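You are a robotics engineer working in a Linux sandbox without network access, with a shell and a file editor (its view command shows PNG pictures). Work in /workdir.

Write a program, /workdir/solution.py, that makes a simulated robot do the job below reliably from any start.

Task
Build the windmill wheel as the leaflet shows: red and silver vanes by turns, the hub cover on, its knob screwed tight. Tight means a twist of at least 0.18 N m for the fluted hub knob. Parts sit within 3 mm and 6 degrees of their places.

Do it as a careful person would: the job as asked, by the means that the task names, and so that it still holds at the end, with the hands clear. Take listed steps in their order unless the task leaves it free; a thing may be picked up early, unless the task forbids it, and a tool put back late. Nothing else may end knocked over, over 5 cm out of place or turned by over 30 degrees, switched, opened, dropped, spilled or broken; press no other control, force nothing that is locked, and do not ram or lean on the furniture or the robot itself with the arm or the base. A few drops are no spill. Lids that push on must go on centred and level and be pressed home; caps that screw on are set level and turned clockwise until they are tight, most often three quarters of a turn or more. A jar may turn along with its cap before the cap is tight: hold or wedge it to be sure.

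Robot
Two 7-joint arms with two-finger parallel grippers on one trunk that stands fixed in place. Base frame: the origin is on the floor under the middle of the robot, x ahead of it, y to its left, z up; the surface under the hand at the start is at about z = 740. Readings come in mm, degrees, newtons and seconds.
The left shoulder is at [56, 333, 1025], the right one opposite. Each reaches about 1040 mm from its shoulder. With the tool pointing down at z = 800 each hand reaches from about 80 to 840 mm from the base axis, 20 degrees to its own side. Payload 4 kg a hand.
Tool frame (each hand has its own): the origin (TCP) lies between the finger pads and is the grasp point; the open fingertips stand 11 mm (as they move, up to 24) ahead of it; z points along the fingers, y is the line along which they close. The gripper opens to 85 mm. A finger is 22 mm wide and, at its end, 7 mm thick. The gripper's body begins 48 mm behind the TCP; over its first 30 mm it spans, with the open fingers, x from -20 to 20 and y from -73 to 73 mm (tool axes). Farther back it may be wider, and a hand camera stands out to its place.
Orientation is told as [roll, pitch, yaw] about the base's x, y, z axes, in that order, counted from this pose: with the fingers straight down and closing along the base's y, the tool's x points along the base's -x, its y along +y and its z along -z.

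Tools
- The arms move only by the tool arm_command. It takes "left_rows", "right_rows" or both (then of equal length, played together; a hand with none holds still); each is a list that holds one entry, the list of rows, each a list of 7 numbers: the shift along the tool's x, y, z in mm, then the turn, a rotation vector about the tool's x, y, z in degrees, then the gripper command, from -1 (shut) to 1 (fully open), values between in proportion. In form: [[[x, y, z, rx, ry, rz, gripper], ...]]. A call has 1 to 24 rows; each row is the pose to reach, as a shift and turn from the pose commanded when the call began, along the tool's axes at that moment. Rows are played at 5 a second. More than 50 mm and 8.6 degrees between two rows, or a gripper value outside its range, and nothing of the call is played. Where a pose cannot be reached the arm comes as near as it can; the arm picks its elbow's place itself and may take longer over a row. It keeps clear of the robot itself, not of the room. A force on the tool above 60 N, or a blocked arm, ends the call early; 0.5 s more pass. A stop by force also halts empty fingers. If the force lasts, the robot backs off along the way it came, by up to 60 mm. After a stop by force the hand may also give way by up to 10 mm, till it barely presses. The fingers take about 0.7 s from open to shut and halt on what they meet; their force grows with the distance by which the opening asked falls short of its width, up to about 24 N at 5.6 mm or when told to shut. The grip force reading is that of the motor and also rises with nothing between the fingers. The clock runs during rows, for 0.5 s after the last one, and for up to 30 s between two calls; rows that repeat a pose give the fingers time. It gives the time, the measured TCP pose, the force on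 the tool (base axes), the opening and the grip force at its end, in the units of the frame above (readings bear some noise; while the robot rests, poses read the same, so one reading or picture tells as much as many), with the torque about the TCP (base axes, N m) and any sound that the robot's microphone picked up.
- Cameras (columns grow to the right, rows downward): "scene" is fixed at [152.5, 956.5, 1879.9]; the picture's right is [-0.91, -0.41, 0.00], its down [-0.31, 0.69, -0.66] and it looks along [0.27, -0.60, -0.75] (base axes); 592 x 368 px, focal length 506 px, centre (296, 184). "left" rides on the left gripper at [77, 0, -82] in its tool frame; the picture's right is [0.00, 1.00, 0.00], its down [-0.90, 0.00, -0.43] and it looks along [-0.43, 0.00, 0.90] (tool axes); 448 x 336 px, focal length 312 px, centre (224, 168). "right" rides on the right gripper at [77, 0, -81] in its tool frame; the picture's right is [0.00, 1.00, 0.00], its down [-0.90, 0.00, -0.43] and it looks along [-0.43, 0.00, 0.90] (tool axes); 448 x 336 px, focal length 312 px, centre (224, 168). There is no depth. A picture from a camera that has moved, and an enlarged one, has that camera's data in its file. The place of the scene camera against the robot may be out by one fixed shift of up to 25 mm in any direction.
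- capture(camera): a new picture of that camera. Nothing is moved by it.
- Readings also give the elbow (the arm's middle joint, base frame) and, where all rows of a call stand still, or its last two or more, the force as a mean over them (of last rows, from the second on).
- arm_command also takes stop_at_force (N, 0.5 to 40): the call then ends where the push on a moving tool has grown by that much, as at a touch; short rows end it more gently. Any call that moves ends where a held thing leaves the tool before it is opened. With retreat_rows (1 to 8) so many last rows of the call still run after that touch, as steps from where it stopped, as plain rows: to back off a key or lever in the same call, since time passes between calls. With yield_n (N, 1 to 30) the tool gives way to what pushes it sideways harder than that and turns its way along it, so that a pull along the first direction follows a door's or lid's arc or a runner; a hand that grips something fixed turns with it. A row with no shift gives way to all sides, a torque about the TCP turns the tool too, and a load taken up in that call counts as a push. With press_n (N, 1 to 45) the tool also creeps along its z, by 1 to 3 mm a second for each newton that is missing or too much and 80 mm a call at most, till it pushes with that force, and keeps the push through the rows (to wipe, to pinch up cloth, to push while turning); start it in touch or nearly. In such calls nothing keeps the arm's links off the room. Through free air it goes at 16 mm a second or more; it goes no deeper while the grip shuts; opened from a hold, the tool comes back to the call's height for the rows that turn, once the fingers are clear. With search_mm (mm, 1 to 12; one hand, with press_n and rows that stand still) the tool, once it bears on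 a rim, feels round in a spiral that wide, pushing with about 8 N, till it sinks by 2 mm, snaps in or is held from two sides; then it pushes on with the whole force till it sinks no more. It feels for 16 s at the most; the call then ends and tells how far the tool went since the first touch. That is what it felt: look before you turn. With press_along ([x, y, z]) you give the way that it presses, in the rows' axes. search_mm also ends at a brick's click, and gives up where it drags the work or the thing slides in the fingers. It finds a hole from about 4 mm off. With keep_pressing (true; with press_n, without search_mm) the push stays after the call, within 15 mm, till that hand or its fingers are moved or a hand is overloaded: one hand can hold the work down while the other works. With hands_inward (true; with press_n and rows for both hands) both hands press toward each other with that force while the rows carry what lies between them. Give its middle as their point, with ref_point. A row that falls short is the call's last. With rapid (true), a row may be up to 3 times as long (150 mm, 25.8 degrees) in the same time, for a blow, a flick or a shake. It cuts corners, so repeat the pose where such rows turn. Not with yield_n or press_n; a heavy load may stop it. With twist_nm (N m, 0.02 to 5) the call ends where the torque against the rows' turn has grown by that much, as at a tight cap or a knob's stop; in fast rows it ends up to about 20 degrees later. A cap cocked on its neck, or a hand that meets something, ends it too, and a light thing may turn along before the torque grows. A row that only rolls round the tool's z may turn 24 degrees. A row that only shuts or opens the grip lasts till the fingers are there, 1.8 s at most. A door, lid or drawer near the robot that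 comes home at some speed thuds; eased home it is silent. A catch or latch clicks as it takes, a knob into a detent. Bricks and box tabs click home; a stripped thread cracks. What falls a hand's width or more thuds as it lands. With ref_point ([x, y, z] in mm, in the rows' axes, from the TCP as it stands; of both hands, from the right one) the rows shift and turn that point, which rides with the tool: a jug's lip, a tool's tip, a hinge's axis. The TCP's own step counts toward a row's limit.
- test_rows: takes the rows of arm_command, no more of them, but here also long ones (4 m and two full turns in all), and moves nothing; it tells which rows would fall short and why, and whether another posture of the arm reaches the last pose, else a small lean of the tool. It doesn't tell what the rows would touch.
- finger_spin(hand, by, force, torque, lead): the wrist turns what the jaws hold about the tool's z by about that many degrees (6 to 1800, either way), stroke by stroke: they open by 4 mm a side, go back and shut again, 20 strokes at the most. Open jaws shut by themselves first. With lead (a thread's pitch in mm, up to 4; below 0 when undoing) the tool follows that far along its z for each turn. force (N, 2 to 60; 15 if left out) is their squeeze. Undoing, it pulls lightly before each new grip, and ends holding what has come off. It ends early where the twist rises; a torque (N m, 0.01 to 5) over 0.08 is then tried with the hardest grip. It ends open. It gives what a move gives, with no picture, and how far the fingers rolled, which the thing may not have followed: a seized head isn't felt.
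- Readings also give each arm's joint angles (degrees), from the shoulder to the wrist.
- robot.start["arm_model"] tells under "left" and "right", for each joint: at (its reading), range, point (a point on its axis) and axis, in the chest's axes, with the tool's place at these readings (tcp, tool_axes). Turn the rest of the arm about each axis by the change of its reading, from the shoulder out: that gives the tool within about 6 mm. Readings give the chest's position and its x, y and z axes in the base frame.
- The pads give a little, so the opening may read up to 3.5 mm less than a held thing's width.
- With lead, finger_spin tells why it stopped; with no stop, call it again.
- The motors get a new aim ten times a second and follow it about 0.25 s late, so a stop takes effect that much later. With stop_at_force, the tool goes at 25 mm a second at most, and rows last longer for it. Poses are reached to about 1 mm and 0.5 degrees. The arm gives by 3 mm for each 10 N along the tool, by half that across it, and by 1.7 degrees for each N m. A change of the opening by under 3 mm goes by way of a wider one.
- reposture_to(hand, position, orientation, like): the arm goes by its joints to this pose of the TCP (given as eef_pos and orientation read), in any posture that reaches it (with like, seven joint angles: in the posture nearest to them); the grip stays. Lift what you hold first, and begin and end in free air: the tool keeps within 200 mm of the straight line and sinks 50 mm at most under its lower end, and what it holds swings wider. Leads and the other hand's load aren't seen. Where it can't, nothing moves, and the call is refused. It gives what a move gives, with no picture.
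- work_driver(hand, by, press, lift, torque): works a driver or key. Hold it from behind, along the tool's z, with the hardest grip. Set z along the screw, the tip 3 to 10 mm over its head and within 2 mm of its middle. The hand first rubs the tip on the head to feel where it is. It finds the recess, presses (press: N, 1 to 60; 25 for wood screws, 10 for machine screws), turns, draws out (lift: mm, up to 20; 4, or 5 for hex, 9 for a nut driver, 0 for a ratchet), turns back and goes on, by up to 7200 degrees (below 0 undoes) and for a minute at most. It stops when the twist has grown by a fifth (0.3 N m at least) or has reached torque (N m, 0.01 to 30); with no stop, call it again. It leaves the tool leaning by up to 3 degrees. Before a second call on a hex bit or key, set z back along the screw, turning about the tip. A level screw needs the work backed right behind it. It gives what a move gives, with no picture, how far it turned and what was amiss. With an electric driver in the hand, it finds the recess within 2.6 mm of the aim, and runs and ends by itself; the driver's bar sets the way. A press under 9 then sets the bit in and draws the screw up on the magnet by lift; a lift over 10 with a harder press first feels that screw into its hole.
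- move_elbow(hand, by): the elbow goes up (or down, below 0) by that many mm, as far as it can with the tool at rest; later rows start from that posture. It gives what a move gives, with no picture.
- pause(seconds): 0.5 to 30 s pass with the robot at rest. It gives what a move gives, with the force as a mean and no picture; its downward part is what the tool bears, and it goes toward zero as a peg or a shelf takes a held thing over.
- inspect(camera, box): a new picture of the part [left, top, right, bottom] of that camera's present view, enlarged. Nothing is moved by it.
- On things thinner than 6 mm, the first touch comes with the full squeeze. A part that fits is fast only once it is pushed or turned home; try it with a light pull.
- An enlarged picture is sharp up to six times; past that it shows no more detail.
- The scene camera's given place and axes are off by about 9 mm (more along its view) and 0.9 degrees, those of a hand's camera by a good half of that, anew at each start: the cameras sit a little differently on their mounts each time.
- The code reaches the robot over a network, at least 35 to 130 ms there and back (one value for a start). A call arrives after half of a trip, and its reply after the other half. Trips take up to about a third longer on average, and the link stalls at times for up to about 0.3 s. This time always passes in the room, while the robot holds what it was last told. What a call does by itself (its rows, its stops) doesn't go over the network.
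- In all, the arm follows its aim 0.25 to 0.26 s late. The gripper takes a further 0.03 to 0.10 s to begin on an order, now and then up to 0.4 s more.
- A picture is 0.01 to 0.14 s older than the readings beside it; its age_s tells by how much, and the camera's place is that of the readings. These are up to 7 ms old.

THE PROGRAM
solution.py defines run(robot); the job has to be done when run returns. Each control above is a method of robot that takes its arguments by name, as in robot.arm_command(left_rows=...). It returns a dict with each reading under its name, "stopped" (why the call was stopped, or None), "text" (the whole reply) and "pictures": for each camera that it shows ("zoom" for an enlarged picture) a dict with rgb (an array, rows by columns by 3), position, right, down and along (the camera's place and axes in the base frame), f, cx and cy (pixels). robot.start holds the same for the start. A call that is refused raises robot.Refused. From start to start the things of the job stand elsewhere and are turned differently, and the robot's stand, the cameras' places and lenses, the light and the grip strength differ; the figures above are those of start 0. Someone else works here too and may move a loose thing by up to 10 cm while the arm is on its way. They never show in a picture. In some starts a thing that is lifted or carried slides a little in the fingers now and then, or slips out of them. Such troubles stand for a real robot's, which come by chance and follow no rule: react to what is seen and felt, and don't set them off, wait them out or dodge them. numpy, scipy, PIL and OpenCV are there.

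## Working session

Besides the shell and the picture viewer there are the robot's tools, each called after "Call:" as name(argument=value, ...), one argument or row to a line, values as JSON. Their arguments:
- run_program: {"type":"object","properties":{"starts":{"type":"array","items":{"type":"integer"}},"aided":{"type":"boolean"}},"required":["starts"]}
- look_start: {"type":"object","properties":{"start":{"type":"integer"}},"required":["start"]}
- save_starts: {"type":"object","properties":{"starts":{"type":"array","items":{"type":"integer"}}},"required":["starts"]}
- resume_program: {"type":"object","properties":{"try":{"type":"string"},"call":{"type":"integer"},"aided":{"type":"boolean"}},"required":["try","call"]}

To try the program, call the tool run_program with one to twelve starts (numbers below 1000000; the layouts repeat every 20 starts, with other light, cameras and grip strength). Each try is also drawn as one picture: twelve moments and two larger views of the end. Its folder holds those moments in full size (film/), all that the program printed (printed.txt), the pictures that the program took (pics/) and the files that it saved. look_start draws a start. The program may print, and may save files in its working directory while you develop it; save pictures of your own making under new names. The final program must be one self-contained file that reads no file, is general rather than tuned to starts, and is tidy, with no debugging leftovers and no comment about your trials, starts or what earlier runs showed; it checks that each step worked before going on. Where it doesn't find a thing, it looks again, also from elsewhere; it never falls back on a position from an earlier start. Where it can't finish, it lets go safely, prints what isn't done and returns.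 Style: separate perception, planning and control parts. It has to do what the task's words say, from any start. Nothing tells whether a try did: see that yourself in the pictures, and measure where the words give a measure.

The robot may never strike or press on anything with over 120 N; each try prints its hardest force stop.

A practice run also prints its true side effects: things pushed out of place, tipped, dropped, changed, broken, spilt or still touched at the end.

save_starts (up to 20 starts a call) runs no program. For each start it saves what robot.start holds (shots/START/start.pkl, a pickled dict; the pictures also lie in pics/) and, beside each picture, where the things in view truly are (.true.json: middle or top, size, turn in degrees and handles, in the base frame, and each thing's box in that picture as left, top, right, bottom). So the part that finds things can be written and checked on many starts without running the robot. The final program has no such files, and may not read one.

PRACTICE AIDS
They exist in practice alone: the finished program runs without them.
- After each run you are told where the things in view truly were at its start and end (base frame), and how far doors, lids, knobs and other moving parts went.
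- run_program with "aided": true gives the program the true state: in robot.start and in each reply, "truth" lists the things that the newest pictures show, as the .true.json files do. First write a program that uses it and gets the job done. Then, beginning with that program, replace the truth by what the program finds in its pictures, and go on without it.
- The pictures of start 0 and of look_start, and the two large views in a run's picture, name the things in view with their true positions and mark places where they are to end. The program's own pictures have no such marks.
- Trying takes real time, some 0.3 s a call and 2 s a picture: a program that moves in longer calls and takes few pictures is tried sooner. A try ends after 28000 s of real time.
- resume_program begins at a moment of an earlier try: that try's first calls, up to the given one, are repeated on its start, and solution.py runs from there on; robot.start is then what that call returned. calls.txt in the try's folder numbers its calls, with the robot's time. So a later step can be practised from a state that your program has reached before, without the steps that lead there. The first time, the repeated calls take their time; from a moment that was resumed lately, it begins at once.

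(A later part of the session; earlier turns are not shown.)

```bash
cd /workdir && cat src/1_geometry.py src/2_models.py src/3_perception.py
```

```text
"""Builds the windmill wheel: silver vanes, red vanes, hub cover, knob.

The file has six parts: geometry, part models, perception, planning, control
and the job itself. Units are mm, degrees, N and N m; poses are 4 x 4 matrices
in the base frame.
"""
import itertools
from collections import namedtuple
from contextlib import suppress
from dataclasses import dataclass
from functools import cached_property, lru_cache, partial

import cv2
import numpy as np
from scipy.ndimage import map_coordinates
from scipy.optimize import least_squares, linear_sum_assignment
from scipy.spatial import ConvexHull, Delaunay, KDTree
from scipy.spatial.transform import Rotation

# =============================================================================
# Geometry
# =============================================================================

X, Y, Z = np.eye(3)
inv = np.linalg.inv
norm = np.linalg.norm


def make_pose(position=(0, 0, 0), axes=np.eye(3)):
    pose = np.eye(4)
    pose[:3, :3], pose[:3, 3] = axes, position
    return pose


def shift(x, y, z):
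    return make_pose((x, y, z))


def turn(vector):
    """The rotation about the origin that a rotation vector gives."""
    return make_pose(axes=Rotation.from_rotvec(vector, degrees=True).as_matrix())


def turn_about(point, vector):
    return shift(*point) @ turn(vector) @ shift(*-np.asarray(point))


def level_pose(position, yaw=0.0):
    return shift(*position) @ turn(yaw * Z)


def raised(pose, height):
    return shift(0, 0, height) @ pose


def place(pose):
    return pose[:3, 3].copy()


def apply(pose, points):
    return np.asarray(points, float) @ pose[:3, :3].T + pose[:3, 3]


def unit(vectors):
    return vectors / (norm(vectors, axis=-1, keepdims=True) + 1e-12)


def heading(angle):
    """Level unit vectors at these angles from the x axis."""
    angle = np.radians(angle)
    return np.stack([np.cos(angle), np.sin(angle), np.zeros_like(angle)], -1)


def bearing(vector):
    return np.degrees(np.arctan2(vector[1], vector[0]))


def wrap(angle, period=360.0):
    return (angle + period / 2) % period - period / 2


def angle_between(a, b):
    return np.degrees(np.arccos(np.clip(unit(a) @ unit(b), -1, 1)))


def swing(a, b):
    """The shortest rotation vector that takes direction a to direction b."""
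    return unit(np.cross(a, b)) * angle_between(a, b)


def rotation_vector(pose):
    return Rotation.from_matrix(pose[:3, :3]).as_rotvec(degrees=True)


def yaw_of(pose):
    return bearing(pose[:3, 0])


def tilt_of(pose):
    return angle_between(pose[:3, 2], Z)


def distance(a, b):
    return norm(place(a) - place(b))


def level_distance(a, b):
    return norm(a[:2, 3] - b[:2, 3])


def turn_between(a, b):
    return norm(rotation_vector(inv(a) @ b))


def turned_like(pose, other, period):
    """The pose, turned about its own z by whole periods to come nearest to the other's yaw."""
    gap = yaw_of(other) - yaw_of(pose)
    return pose @ turn((gap - wrap(gap, period) if period else gap) * Z)


def blend(a, b, share):
    axes = a @ turn(share * rotation_vector(inv(a) @ b))
    return make_pose(place(a) + share * (place(b) - place(a)), axes[:3, :3])


def grid(xs, ys, zs):
    return np.stack(np.meshgrid(xs, ys, zs, indexing="ij"), -1).reshape(-1, 3).astype(float)


def dot(a, b):
    return np.einsum("...i,...i->...", a, b)


# =============================================================================
# Part models
# =============================================================================

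TABLE = 740.0
TRAY_FLOOR, TRAY_RIM = TABLE + 4, TABLE + 14

# Heights in the wheel count from its foot.
RING_TOP, RING_MIDDLE = 8.0, 114.0
POCKET_FLOOR, POCKET_MIDDLE, HUB_TOP = 8.0, 46.0, 16.0
COVER_SEAT, KNOB_SEAT, THREAD_START, STUD_TOP = 32.0, 52.0, 59.0, 63.0
THREAD_PITCH = 1.25

PINCH = shift(0, 0, 18)  # the place in the tool frame about which a held part can pivot

# A tone tells how the inner side of an edge differs from what lies around it:
# in which colour channel, and whether it is higher (1), lower (-1) or either.
LIGHTNESS, REDNESS, YELLOWNESS = range(3)
TONES = [(LIGHTNESS, -1), (LIGHTNESS, 1), (LIGHTNESS, 0), (REDNESS, 1), (YELLOWNESS, 1),
         (YELLOWNESS, 1)]
DARK, BRIGHT, GREY, RED, WOOD, BROWN = range(len(TONES))

# Points along edges, each with the edge's direction and its two faces' normals.
Edges = namedtuple("Edges", "points along face side tone")


@dataclass(eq=False)
class Shape:
    """The edges by which a thing is seen and the convex solids that it fills."""
    name: str
    edges: Edges
    solids: list
    spots: list = ()  # points on its faces, each with its tone
    period: float = 360.0  # the turn after which it looks the same, 0 if round
    spot_share: float = 0.45  # the share of the spots that must show in their tone

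    @cached_property
    def radius(self):
        return norm(self.edges.points, axis=1).max()

    @cached_property
    def middle(self):
        return (self.edges.points.min(0) + self.edges.points.max(0)) / 2

    @cached_property
    def sparse_edges(self):
        chosen = np.unique(np.linspace(0, len(self.edges.tone) - 1, 140).astype(int))
        return select(self.edges, chosen)


@dataclass(eq=False)
class Thing:
    shape: Shape
    pose: np.ndarray

    @property
    def points(self):
        return apply(self.pose, self.shape.edges.points)

    @property
    def middle(self):
        return apply(self.pose, self.shape.middle)

    def heights_over_faces(self, points):
        local = apply(inv(self.pose), points)
        return [local @ solid[:, :3].T + solid[:, 3] for solid in self.shape.solids]

    def contains(self, points, margin=0.0):
        return np.any([h.max(-1) < margin for h in self.heights_over_faces(points)], axis=0)

    def touches(self, other, margin):
        if distance(self.pose, other.pose) > self.shape.radius + other.shape.radius + margin:
            return False
        return (self.contains(other.points, margin).any()
                or other.contains(self.points, margin).any())

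    def hides(self, eye, points, margin):
        hidden = np.zeros(len(points), bool)
        for start, end in zip(self.heights_over_faces(eye), self.heights_over_faces(points)):
            start, end = start - margin, end - margin
            crossing = np.abs(start) / (np.abs(start - end) + 1e-9)
            enters = np.where(start > 0, np.where(end > 0, 2, crossing), 0).max(1)
            leaves = np.where(end > 0, np.minimum(crossing, 1), 1).min(1)
            hidden |= enters < leaves
        return hidden


def join(edge_sets):
    return Edges(*(np.concatenate(column) for column in zip(*edge_sets)))


def select(edges, chosen):
    return Edges(*(column[chosen] for column in edges))


def moved(pose, edges):
    axes = pose[:3, :3].T
    return Edges(apply(pose, edges.points), edges.along @ axes, edges.face @ axes,
                 edges.side @ axes, edges.tone)


def edge(start, end, face, side, tone, spacing):
    start, end = np.asarray(start, float), np.asarray(end, float)
    count = max(1, round(norm(end - start) / spacing))
    points = start + np.outer((np.arange(count) + 0.5) / count, end - start)
    vectors = (np.tile(vector, (count, 1)) for vector in (unit(end - start), face, side))
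    return Edges(points, *vectors, np.full(count, tone))


def rim(outline, height, tone, spacing, face=Z):
    """The edges round a level face: anticlockwise for a body, clockwise for a hole."""
    corners = outline + height * Z
    return join(edge(a, b, face, unit(np.cross(b - a, Z)), tone, spacing)
                for a, b in zip(corners, np.roll(corners, -1, 0)))


def prism(outline, bottom, top, tone, spacing):
    """The edges of an upright prism; only sharp corners give upright edges."""
    sides = unit(np.cross(np.roll(outline, -1, 0) - outline, Z))
    uprights = [edge(corner + bottom * Z, corner + top * Z, before, after, tone, spacing)
                for corner, before, after in zip(outline, np.roll(sides, 1, 0), sides)
                if before @ after < 0.5 and top - bottom > spacing]
    return join([rim(outline, top, tone, spacing),
                 rim(outline, bottom, tone, spacing, -Z), *uprights])


def printed(outline, tone, spacing):
    """The edges of a flat figure, which show from every side."""
    edges = rim(outline, 0, tone, spacing)
    return edges._replace(side=0.01 * edges.side - Z)


def solid(outline, bottom, top, pose=np.eye(4)):
    corners = np.vstack([outline + bottom * Z, outline + top * Z])
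    return np.unique(ConvexHull(apply(pose, corners)).equations.round(5), axis=0)


def circle(radius, corners):
    return radius * heading((np.arange(corners) + 0.5) * 360 / corners)


def polygon(*corners):
    return np.array([(x, y, 0) for x, y in corners], float)


def rectangle(x0, x1, y0, y1):
    return polygon((x0, y0), (x1, y0), (x1, y1), (x0, y1))


def wheel_shape():
    """The frame, with a pocket on its x axis."""
    spoke = join(edge((74, 4 * way, 6), (100, 4 * way, 6), Z, way * Y, DARK, 3) for way in (-1, 1))
    pocket = rim(rectangle(32.9, 59.3, -8.25, 8.25)[::-1], HUB_TOP, BRIGHT, 4)
    sector = join([pocket, moved(turn(22.5 * Z), spoke)])
    edges = [prism(circle(123.05, 96), 0, RING_TOP, DARK, 4),
             rim(circle(105.1, 64)[::-1], RING_TOP, DARK, 5),
             rim(circle(66.3, 16), HUB_TOP, BROWN, 3),
             *(moved(turn(45 * k * Z), sector) for k in range(8))]
    solids = [solid(circle(122, 32), 0, 5), solid(circle(66.3, 16), 0, HUB_TOP),
              solid(circle(4.3, 8), 0, STUD_TOP)]
    spots = [(HUB_TOP * Z + 22 * heading(angle), BROWN) for angle in range(0, 360, 90)]
    spots += [(RING_TOP * Z + RING_MIDDLE * heading(angle), DARK) for angle in range(22, 360, 45)]
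    return Shape("wheel frame", join(edges), solids, spots, 45, 0.6)


def vane_shape(name, tone):
    """A vane, counted from the foot of its wooden block, with x along the blade."""
    block = rectangle(-11.7, 12, -6.9, 6.9)
    tip = [(99.8 - 5.5 * share ** 2, 35.15 * share) for share in np.linspace(-1, 1, 7)]
    blade = polygon((12, -9.37), *tip, (12, 9.37))
    pitched = shift(0, 0, 14.5) @ turn(14.44 * X)
    edges = join([prism(block, 0, 24, WOOD, 3), moved(pitched, printed(blade, tone, 3))])
    x, z = edges.points[:, 0], edges.points[:, 2]
    free = (np.abs(x - 12) > 0.1) | (z > 17)
    solids = [solid(block, 0, 24), solid(blade, -0.6, 0.6, pitched)]
    spots = [((x, 0, 20), WOOD) for x in (0, -6, 6)]
    spots += [(point, tone) for point in apply(pitched, polygon((50, 0), (80, -18), (80, 18)))]
    return Shape(name, select(edges, free), solids, spots, spot_share=0.8)


def cover_shape():
    plate, boss = circle(60.1, 72), circle(16.6, 24)
    edges = [prism(plate, 0, 3.3, BRIGHT, 5), rim(boss, 20, GREY, 5),
             rim(circle(4.5, 12)[::-1], 20, BRIGHT, 3)]
    solids = [solid(plate[::3], 0, 3.3), solid(boss, 0, 20)]
    return Shape("hub cover", join(edges), solids, [(p + 3 * Z, BRIGHT) for p in circle(48, 8)], 0)


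def knob_shape():
    angles = np.arange(48) * 7.5
    head = heading(angles) * (15.9 + 0.7 * np.cos(np.radians(8 * angles)))[:, None]
    collar = circle(10, 16)
    edges = [prism(head, 11.5, 23, DARK, 2), rim(collar, 0, DARK, 4, -Z)]
    solids = [solid(circle(15.4, 16), 11.5, 23), solid(collar, 0, 11.5)]
    return Shape("knob", join(edges), solids, [(p + 17 * Z, DARK) for p in circle(9, 4)], 45)


def leaflet_shape():
    """The leaning sheet, counted from the middle of its foot, with x to its back."""
    sheet = rectangle(-210, 210, 0, 297)
    figures = [(126, 63, 52, 52), (-25, 69, 58, 44), (-152, 187, 45, 34)]
    edges = [printed(sheet, BRIGHT, 10)]
    edges += [printed(circle(1, 24) * (a, b, 0) + (x, y, 0), DARK, 20) for x, y, a, b in figures]
    leaning = turn(-90 * Z) @ turn(63 * X)
    profile = polygon((0, 0), (193, 0), (135, 265))
    spots = [(point, BRIGHT) for point in apply(leaning, grid([-190, -90, 60, 190], [22], [0]))]
    return Shape("leaflet", moved(leaning, join(edges)), [solid(profile, -210, 210, turn(90 * X))],
                 spots)


def assembly_shape(things):
    """Several things as one shape, with what can be seen of them from above."""
    def uncovered(points, owner):
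        return ~np.any([thing.hides(5000 * Z, points, 1) for thing in things if thing is not owner], 0)

    edges = [select(moved(thing.pose, thing.shape.edges), uncovered(thing.points, thing))
             for thing in things]
    spots = [(apply(thing.pose, point), tone) for thing in things for point, tone in thing.shape.spots[::3]
             if uncovered(apply(thing.pose, [point]), thing)[0]]
    solids = [faces @ inv(thing.pose) for thing in things for faces in thing.shape.solids]
    return Shape("wheel", join(edges), solids, spots, spot_share=0.75)


def fingertip(opening):
    """How far the fingertips stand ahead of the TCP."""
    return np.interp(opening, [21, 42, 64, 85], [24, 22.2, 18, 10.8])


@lru_cache(maxsize=None)
def hand_shape(opening, with_body=True):
    """The gripper in its tool frame, from profiles in the plane of the fingers."""
    gap, tip = opening / 2, fingertip(opening)
    pad = rectangle(gap, gap + 7.5, tip - 38, tip)
    back = polygon((gap + 5, tip - 50), (gap + 25, tip - 50), (gap + 13, tip - 19),
                   (gap + 5, tip - 19))
    links = polygon((5, -85), (55 + gap / 2.4, -85), (gap + 33, tip - 52), (gap + 14, tip - 37),
                    (gap + 1, tip - 37))
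    profiles = [(outline * (way, 1, 1), -half, half) for way in (-1, 1)
                for outline, half in ((pad, 11), (back, 10), (links, 20))]
    if with_body:
        profiles += [(rectangle(-46, 46, -330, -78), -46, 46),
                     (rectangle(-52, 52, -125, -70), 46, 104)]
    upright = make_pose(axes=np.column_stack([Y, Z, X]))
    edges = moved(upright, join(prism(*profile, DARK, 8) for profile in profiles))
    return Shape("hand", edges, [solid(*profile, upright) for profile in profiles])


WHEEL, COVER, KNOB, LEAFLET = wheel_shape(), cover_shape(), knob_shape(), leaflet_shape()
SILVER_VANE, RED_VANE = vane_shape("silver vane", GREY), vane_shape("red vane", RED)
VANES = (SILVER_VANE, RED_VANE)
PARTS = (*VANES, COVER, KNOB)  # in the leaflet's order


# =============================================================================
# Perception
# =============================================================================

# How far a fitted pose may stray from its first guess, in the part's own axes:
# three shifts, then three turns.
ON_TABLE = (30, 30, 0.3, 0.1, 0.1, 20)
UNCALIBRATED = (30, 30, 12, 1.5, 1.5, 20)
LYING = (15, 15, 4, 8, 8, 20)
SEATED = (3, 3, 0.4, 0.4, 0.4, 3)
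IN_FINGERS = (2, 0.7, 3, 0.7, 10, 0.7)  # in the tool's axes, about the pinch

# The heights at which parts are looked for; a fallen one may lie on other things.
IN_TRAYS = (TRAY_FLOOR,)
ANY_HEIGHT = tuple(np.linspace(TRAY_FLOOR, TABLE + THREAD_START, 5))

FAINT_EDGE = {DARK: 0.03, BRIGHT: 0.015, GREY: 0.003, RED: 0.02, WOOD: 0.015, BROWN: 0.015}
< truncated lines 404-531 >
...return self.edge_maps[tone, slack]


def match_edges(view, thing, others, reach):
    """Looks for the picture's edge within `reach` pixels of each point of the outline."""
    edges, points = thing.shape.edges, thing.points
    pixels, normals, shown = view.outline(edges, thing.pose)
    shown[shown] = (view.unhidden(points[shown], others)
                    & ~thing.hides(view.eye, points[shown], -0.7))
    pixels, normals = pixels[shown], normals[shown]
    steps = np.arange(-np.ceil(reach) - 1, np.ceil(reach) + 1.1, 0.5)
    probes = pixels[:, None] + steps[:, None] * normals[:, None]
    slopes, trust = view.edge_profiles(edges.tone[shown], probes, normals)
    before, middle, after = slopes[:, :-2], slopes[:, 1:-1], slopes[:, 2:]
    steps, trust = steps[1:-1], trust[:, 1:-1] * ((middle > before) & (middle >= after))
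    merit = trust * np.sqrt(np.abs(middle)) * np.exp(-(steps / reach) ** 2)
    best = np.arange(len(pixels)), merit.argmax(1)
    peak = (after - before)[best] / (np.abs(2 * middle - before - after)[best] + 1e-9)
    offsets = steps[best[1]] + 0.25 * np.clip(peak, -1, 1)
    return Matches(view, edges.points[shown], edges.tone[shown],
                   pixels + offsets[:, None] * normals, normals, trust[best], offsets)


def edge_errors(matches, camera, pose, tolerance):
    """How far the outline is off its matches; what exceeds the tolerance counts ever less."""
    pixels = matches.view.pixels_of(apply(inv(camera) @ pose, matches.points))
    errors = dot(pixels - matches.pixels, matches.normals) / tolerance
    return np.sign(errors) * np.sqrt(matches.weights * np.log1p(errors ** 2))


def nudged(pose, change):
    return pose @ shift(*change[:3]) @ turn(change[3:])


def support_of(matches, slack=1.5):
    """The share of the outline that the picture bears out."""
    borne_out = matches.weights * np.exp(-(matches.offsets / slack) ** 2)
    return borne_out.sum() / max(len(borne_out), 1)


def fit(shape, guess, views, others, spread, reach=6.0, offset=np.eye(4)):
    """Fits a shape's outline to the pictures, from a guess that is good to `reach` mm.

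    With an offset, the guess is the pose of what carries the shape.
    """
    change = np.zeros(6)
    scales = [view.scale_at(place(guess @ offset)) for view in views]

    def matches_within(mm):
        thing = Thing(shape, nudged(guess, change) @ offset)
        return [match_edges(view, thing, others, max(mm * scale, 2.0))
                for view, scale in zip(views, scales)]

    def errors(trial, found, tolerance):
        pose = nudged(guess, trial) @ offset
        return np.concatenate([trial / spread,
                               *(edge_errors(m, m.view.pose, pose, tolerance) for m in found)])

    for mm in reach * np.array([1, 0.7, 0.4, 0.2, 0]):
        change = least_squares(errors, change, method="lm", ftol=1e-4, max_nfev=120,
                               args=(matches_within(mm), 0.6 + mm * max(scales) / 4)).x
    worst = min(matches_within(0), key=support_of)
    return Sighting(shape, nudged(guess, change) @ offset, support_of(worst), len(worst.points))


def best_fit(shape, guess, views, others, spread, offset=np.eye(4)):
    """The best of a narrow fit and wider ones; the knob's flutes may stand any way."""
    offsets = [offset @ turn(yaw * Z) for yaw in ((0, 15, -15) if shape is KNOB else (0,))]
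    return max((fit(shape, guess, views, others, spread, reach, start)
                for reach in (2, 5, 10) for start in offsets), key=lambda found: found.support)


def colour_scores(view, shape, poses):
    """For each pose, the share of the shape's spots that have their colour."""
    points, tones = map(np.array, zip(*shape.spots))
    pixels = view.project(points, poses)
    return np.mean(view.tone_masks[(tones, *view.indices(pixels))] & view.covers(pixels), axis=1)


def has_its_colour(view, shape, pose):
    """Whether a part is red or not, as it should be, by most of its spots that show."""
    points, tones = map(np.array, zip(*shape.spots))
    red = view.tone_masks[RED][view.indices(view.project(points, pose))]
    shown = view.shows(apply(pose, points)) & (tones != WOOD)
    return np.sum(shown & (red == (tones == RED))) > shown.sum() / 2


def outline_scores(view, shape, poses, slack):
    """For each pose, how much of the outline has a fitting edge nearby."""
    edges = shape.sparse_edges
    pixels, normals, shown = view.outline(edges, poses)
    angles = np.arctan2(normals[..., 1], normals[..., 0]) * DIRECTIONS / (2 * np.pi)
    where = np.array([np.round(angles).astype(int) % DIRECTIONS, *view.indices(pixels)])
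    trust = np.zeros(shown.shape)
    for tone in np.unique(edges.tone):
        columns = edges.tone == tone
        trust[:, columns] = view.edge_map(tone, slack)[tuple(where[:, :, columns])]
    return np.sum(trust * shown, axis=1) / (shown.sum(1) + 10)


def search(view, shape, places, turns, others, spread, step, tries=4):
    """Tries the shape at every place in every turn and fits the most promising poses."""
    poses = [np.empty((0, 4, 4))]
    for axes in turns:
        trials = np.tile(axes, (len(places), 1, 1))
        trials[:, :3, 3] += places
        poses.append(trials[colour_scores(view, shape, trials) >= shape.spot_share])
    poses = np.concatenate(poses)
    if not len(poses):
        return []
    slack = int(np.ceil(0.8 * step * view.scale_at(np.median(poses[:, :3, 3], axis=0))))
    scores = np.concatenate([outline_scores(view, shape, poses[i:i + 2000], slack)
                             for i in range(0, len(poses), 2000)])
    sightings = []
    while len(sightings) < tries and scores.max() > 0.25:
        guess = poses[scores.argmax()]
        scores[norm(poses[:, :2, 3] - guess[:2, 3], axis=1) < 20] = 0
        sightings.append(fit(shape, guess, [view], others, spread, 2 * step))
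    return sorted(sightings, key=lambda sighting: -sighting.support)


def convincing(sighting, support=0.68):
    return sighting.support >= support and sighting.count >= 35


def places_in(view, shape, step, heights):
    """The places over the table at which the shape would show in the picture."""
    places = grid(np.arange(*TABLE_DEPTH, step), np.arange(*TABLE_WIDTH, step), heights)
    pixels = view.project(places + 20 * Z, np.eye(4))
    shown = view.covers(pixels, -150 if shape is LEAFLET else 0)
    if shape in VANES or shape is KNOB:
        shown &= view.tone_masks[shape.spots[0][1]][view.indices(pixels)]
    return places[shown]


def find_wheel(view, shape, spread):
    turns = [turn(yaw * Z) for yaw in np.arange(0, shape.period, 4.5)]
    sightings = search(view, shape, places_in(view, shape, 8, [TABLE]), turns, [], spread, 8, 2)
    return next((s for s in sightings if convincing(s, 0.5) and s.count > 180), None)


def find_leaflet(view):
    places = places_in(view, LEAFLET, 10, [TABLE])
    turns = [turn(yaw * Z) for yaw in range(-24, 25, 4)]
    sightings = search(view, LEAFLET, places[places[:, 0] > 550], turns, [], ON_TABLE, 10, 2)
    return next((sighting for sighting in sightings if convincing(sighting, 0.4)), None)


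def find_parts(view, shape, others, heights):
    """All the loose parts of this shape that the picture shows, the clearest first."""
    step = {COVER: 6, KNOB: 3}.get(shape, 4)
    places = places_in(view, shape, step, heights)
    places = places[view.unhidden(places + 20 * Z, others)]
    turns = [turn(yaw * Z) for yaw in (range(0, 360, 5) if shape in VANES else [0])]
    sightings = search(view, shape, places, turns, others, LYING, step, 6 if shape in VANES else 3)
    return [s for s in sightings if convincing(s) and has_its_colour(view, shape, s.pose)]


def calibrate(views, wheel_poses):
    """Finds how the camera sits on its mount from the wheel's pose in several pictures.

    Returns the correction, the wheel's pose and the worst picture's error in pixels.
    """
    first = level_pose((*wheel_poses[0][:2, 3], TABLE), yaw_of(wheel_poses[0]))
    found = [match_edges(view, Thing(WHEEL, turned_like(pose, first, WHEEL.period)), [], 2.0)
             for view, pose in zip(views, wheel_poses)]
    spread = np.array([8, 8, 12, 1, 1, 1, *ON_TABLE])

    def picture_errors(trial, tolerance):
        mount, wheel = nudged(np.eye(4), trial[:6]), nudged(first, trial[6:])
        return [edge_errors(m, m.view.reported @ mount, wheel, tolerance) for m in found]

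    change = np.zeros(12)
    for tolerance in (20, 4, 1, 0.5):
        change = least_squares(lambda t: np.concatenate([t / spread, *picture_errors(t, tolerance)]),
                               change, method="lm").x
    worst = max(np.median(np.abs(errors)) for errors in picture_errors(change, 1.0))
    return nudged(np.eye(4), change[:6]), nudged(first, change[6:]), worst


@dataclass(eq=False)
class Seat:
    """The place of one part in the wheel."""
    shape: Shape
    offset: np.ndarray
    entry: float  # how far above its seat the part first meets the wheel
    filled: bool = False


class Scene:
    """What is known of the things on the table."""

    def __init__(self):
        self.wheel = self.leaflet = None
        self.wheel_lost = False
        self.loose = []
        self.landmarks = np.empty((0, 3))  # where things have lain, so that there is table
        self.bare = np.zeros(len(TABLE_CELLS.data), bool)
        pocket = shift(POCKET_MIDDLE, 0, POCKET_FLOOR)
        self.seats = [Seat(VANES[k % 2], turn(45 * k * Z) @ pocket, HUB_TOP - POCKET_FLOOR)
                      for k in range(8)]
        self.seats += [Seat(COVER, shift(0, 0, COVER_SEAT), STUD_TOP - COVER_SEAT),
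                       Seat(KNOB, shift(0, 0, THREAD_START), STUD_TOP - THREAD_START)]

    def pose_of(self, seat):
        return self.wheel.pose @ seat.offset

    def open_seats(self, shape):
        return [seat for seat in self.seats if seat.shape is shape and not seat.filled]

    def filled_seats(self):
        return [seat for seat in self.seats if seat.filled]

    def lying(self, shape):
        return [part for part in self.loose if part.shape is shape]

    def is_missing(self, shape):
        return len(self.open_seats(shape)) > len(self.lying(shape))

    def mounted(self, wheel_pose, without=None):
        return [Thing(seat.shape, wheel_pose @ seat.offset) for seat in self.filled_seats()
                if seat is not without]

    def things(self, without=None):
        known = [self.wheel, self.leaflet, *self.loose]
        known += self.mounted(self.wheel.pose, without) if self.wheel else []
        return [thing for thing in known if thing and thing is not without]

    def is_bare(self, points):
        if self.wheel_lost and norm(points - place(self.wheel.pose), axis=1).min() < 230:
            return False
        return self.bare[TABLE_CELLS.query(points * (1, 1, 0) + TABLE * Z)[1]].all()

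    def lift_off(self, part):
        self.loose.remove(part)
        if tilt_of(part.pose) < 4 and part.pose[2, 3] < TRAY_FLOOR + 3:
            self.bare |= part.contains(TABLE_CELLS.data + 12 * Z, 15)

    def forget_near(self, point):
        self.loose = [part for part in self.loose if norm(place(part.pose)[:2] - point[:2]) > 110]

    def take_in(self, view, lost=None):
        """Learns what a picture from high above shows, and looks harder for a lost shape."""
        if view.shows(self.wheel.points).mean() > 0.8:
            self.locate_wheel(view)
        for shape in reversed(PARTS):
            self.add_parts(view, shape, IN_TRAYS)
        if lost:
            self.add_parts(view, lost, ANY_HEIGHT)
        cells = TABLE_CELLS.data
        shown = view.shows(cells)
        self.bare[shown] = view.plain[view.indices(view.project(cells[shown], np.eye(4)))]

    def track_wheel(self, view, in_front=(), guess=None):
        """Measures the wheel anew, provided that it has moved only a little."""
        guess = self.wheel.pose if guess is None else guess
        for reach in (3, 10):
            others = [*self.mounted(guess), *self.loose, *in_front]
            sighting = fit(WHEEL, guess, [view], others, ON_TABLE, reach)
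            self.wheel_lost = not convincing(sighting, 0.55)
            if not self.wheel_lost:
                self.wheel.pose = level_pose((*sighting.pose[:2, 3], TABLE), yaw_of(sighting.pose))
                break
        return not self.wheel_lost

    def locate_wheel(self, view):
        """Measures the wheel anew, wherever it is in a picture from high above."""
        parts = self.mounted(np.eye(4))
        shape = assembly_shape([Thing(WHEEL, np.eye(4)), *parts]) if parts else WHEEL
        if not self.track_wheel(view) and (found := find_wheel(view, shape, ON_TABLE)):
            self.track_wheel(view, guess=turned_like(found.pose, self.wheel.pose, shape.period))
        return not self.wheel_lost

    def add_parts(self, view, shape, heights):
        if not self.is_missing(shape):
            return
        for sighting in find_parts(view, shape, self.things(), heights):
            part = Thing(shape, sighting.pose)
            if self.is_missing(shape) and not self.knows(view, part):
                self.loose.append(part)
                self.landmarks = np.vstack([self.landmarks, part.points])

    def knows(self, view, part):
        """Whether a known part of that kind shows at the same place in the picture."""
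        kind = VANES if part.shape in VANES else (part.shape,)
        pixels = [view.project(12 * Z, thing.pose) for thing in (part, *self.things())
                  if thing.shape in kind]
        near = 12 * view.scale_at(part.middle)
        return any(norm(pixel - pixels[0]) < near for pixel in pixels[1:])

    def track_part(self, views, part):
        """Measures a loose part anew; forgets it if it is no longer there."""
        sighting = best_fit(part.shape, part.pose, views, self.things(part), LYING)
        if convincing(sighting, 0.6) and has_its_colour(views[0], part.shape, sighting.pose):
            part.pose = sighting.pose
        else:
            self.loose.remove(part)
            self.add_parts(views[-1], part.shape, IN_TRAYS)
        return part in self.loose

    def shows_seated(self, view, seat):
        """Whether the picture shows the seat's part level and in its place."""
        target = Thing(seat.shape, self.pose_of(seat))
        level, free = (best_fit(seat.shape, target.pose, [view], self.things(seat), spread)
                       for spread in (SEATED, LYING))
        return (level.support > max(free.support - 0.2, 0.45)
                and has_its_colour(view, seat.shape, level.pose)
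                and norm(Thing(seat.shape, level.pose).middle - target.middle) < 2.5)


def measure_load(view, tool, load):
    """Where a held part sits in the tool frame, or None if the picture does not tell."""
    best = best_fit(load.shape, tool @ PINCH, [view], [], IN_FINGERS, inv(PINCH) @ load.pose)
    return inv(tool) @ best.pose if best.support > 0.45 and best.count > 10 else None
```

```bash
cd /workdir && sed -n 17,150p src/3_perception.py
```

```text
FAINT_EDGE = {DARK: 0.03, BRIGHT: 0.015, GREY: 0.003, RED: 0.02, WOOD: 0.015, BROWN: 0.015}
DIRECTIONS = 16
TABLE_DEPTH, TABLE_WIDTH = (200, 1050), (-760, 760)  # the part of the room that is searched
TABLE_CELLS = KDTree(grid(np.arange(*TABLE_DEPTH, 4), np.arange(*TABLE_WIDTH, 4), [TABLE]))

Matches = namedtuple("Matches", "view points tones pixels normals weights offsets")
Sighting = namedtuple("Sighting", "shape pose support count")


def white_balanced(rgb):
    """The picture without its colour cast, judged by the things that are nearly grey."""
    pixels = rgb[::4, ::4].reshape(-1, 3) + 1
    cast = np.ones(3)
    for limit in (0.4, 0.15):
        lightness = pixels.mean(1)
        grey = (np.ptp(pixels / cast, axis=1) < limit * lightness) & (lightness > 45)
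        if grey.sum() > 200:
            cast = np.median(pixels[grey] / lightness[grey, None], axis=0)
    return (rgb / cast).astype(np.float32)


class View:
    """A picture of a hand camera, with the fingers that stand in it."""

    def __init__(self, picture, mount, fingers):
        axes = np.column_stack([picture[key] for key in ("right", "down", "along")])
        self.reported = make_pose(picture["position"], Rotation.from_matrix(axes).as_matrix())
        self.pose = self.reported @ mount
        self.fingers = fingers
        self.focal = picture["f"]
        self.centre = np.array([picture["cx"], picture["cy"]]) - 0.5
        red, green, blue = cv2.split(white_balanced(np.asarray(picture["rgb"], np.float32)))
        self.size = np.array(red.shape[::-1])
        self.channels = [cv2.GaussianBlur(channel, (0, 0), blur) for channel, blur in
                         (((red + green + blue) / 3, 0.7), (red - green, 1.0), (green - blue, 1.0))]
        self.level = cv2.GaussianBlur(self.channels[LIGHTNESS], (0, 0), 3) + 15
        self.gradients = [[cv2.Scharr(channel, -1, *order, scale=1 / 32)
                           for order in ((1, 0), (0, 1))] for channel in self.channels]
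        self.grain = [np.median(np.hypot(*gradient)) for gradient in self.gradients]
        self.edge_maps = {}

    @property
    def eye(self):
        return place(self.pose)

    @cached_property
    def tone_masks(self):
        lightness, redness, yellowness = self.channels
        redness, yellowness = redness / (lightness + 15), yellowness / (lightness + 15)
        grey = np.hypot(redness, yellowness) < 0.2
        light = np.percentile(lightness, 80)
        masks = {DARK: grey & (lightness < 0.6 * light), BRIGHT: grey & (lightness > 0.7 * light),
                 GREY: grey, RED: (redness > 0.3) & (redness > 2 * yellowness),
                 WOOD: (yellowness > 0.13) & (redness > 0.04) & (redness < 1.08 * yellowness),
                 BROWN: (yellowness > 0.1) & (redness > yellowness) & (redness < 2.5 * yellowness)}
        return np.array([masks[tone] for tone in range(len(TONES))])

    @cached_property
    def plain(self):
        """Where the picture is grey and has no edge."""
        slope = np.hypot(*self.gradients[LIGHTNESS])
        return self.tone_masks[GREY] & (slope < 0.025 * self.level + 2 * self.grain[LIGHTNESS])

    def pixels_of(self, camera_points):
        depth = np.maximum(camera_points[..., 2:], 1e-3)
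        return self.centre + self.focal * camera_points[..., :2] / depth

    def project(self, points, poses):
        """Where points of a part show, for one pose of it or for a stack of poses."""
        local = inv(self.pose) @ poses
        turned = points @ local[..., :3, :3].swapaxes(-1, -2)
        return self.pixels_of(turned + local[..., None, :3, 3])

    def scale_at(self, point):
        """Pixels to the mm."""
        return self.focal / max(apply(inv(self.pose), point)[2], 60)

    def covers(self, pixels, border=3):
        return np.all((pixels >= border) & (pixels < self.size - border - 1), axis=-1)

    def shows(self, points):
        return self.covers(self.project(points, np.eye(4))) & self.unhidden(points, [])

    def indices(self, pixels):
        whole = np.clip(pixels + 0.5, 0, self.size - 1).astype(int)
        return whole[..., 1], whole[..., 0]

    def unhidden(self, points, others):
        return ~np.any([thing.hides(self.eye, points, 1.5) for thing in (self.fingers, *others)], 0)

    def outline(self, edges, poses):
        """The edges' pixels and outward directions, and which of them form the outline."""
        local = inv(self.pose) @ poses
        sight = inv(local)[..., None, :3, 3] - edges.points
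        across = np.cross(sight, edges.along)
        across *= np.sign(dot(across, edges.face + edges.side))[..., None]
        normals = unit(across @ local[..., :2, :3].swapaxes(-1, -2))
        pixels = self.project(edges.points, poses)
        shown = dot(sight, edges.face) * dot(sight, edges.side) < 0
        return pixels, normals, shown & self.covers(pixels)

    def edge_strength(self, tone, dx, dy, level, normal):
        """The slope across an edge of this tone, and the trust in it from 0 to 1."""
        channel, sign = TONES[tone]
        slope = -(dx * normal[0] + dy * normal[1])
        slope = sign * slope if sign else np.abs(slope)
        clear = np.maximum(slope - 1.2 * np.abs(dx * normal[1] - dy * normal[0]), 0) ** 2
        return slope, clear / (clear + (FAINT_EDGE[tone] * level + self.grain[channel]) ** 2)

    def edge_profiles(self, tones, probes, normals):
        slopes, trust = np.zeros((2, *probes.shape[:2]))
        for tone in np.unique(tones):
            rows = tones == tone
            where = [probes[rows, :, 1], probes[rows, :, 0]]
            sampled = [map_coordinates(image, where, order=2, prefilter=False, mode="nearest")
                       for image in (*self.gradients[TONES[tone][0]], self.level)]
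            slopes[rows], trust[rows] = self.edge_strength(tone, *sampled, normals[rows].T[..., None])
        return slopes, trust

    def edge_map(self, tone, slack):
        """For each direction, the trust in the best edge within `slack` pixels."""
        if (tone, slack) not in self.edge_maps:
            disc = cv2.getStructuringElement(cv2.MORPH_ELLIPSE, (2 * slack + 1,) * 2)
            layers = []
            for normal in heading(np.arange(DIRECTIONS) * 360 / DIRECTIONS).astype(np.float32):
                _, trust = self.edge_strength(tone, *self.gradients[TONES[tone][0]], self.level, normal)
                layers.append(cv2.GaussianBlur(cv2.dilate(trust, disc), (0, 0), slack / 2))
            self.edge_maps[tone, slack] = np.array(layers, np.float16)
        return self.edge_maps[tone, slack]


def match_edges(view, thing, others, reach):
    """Looks for the picture's edge within `reach` pixels of each point of the outline."""
```

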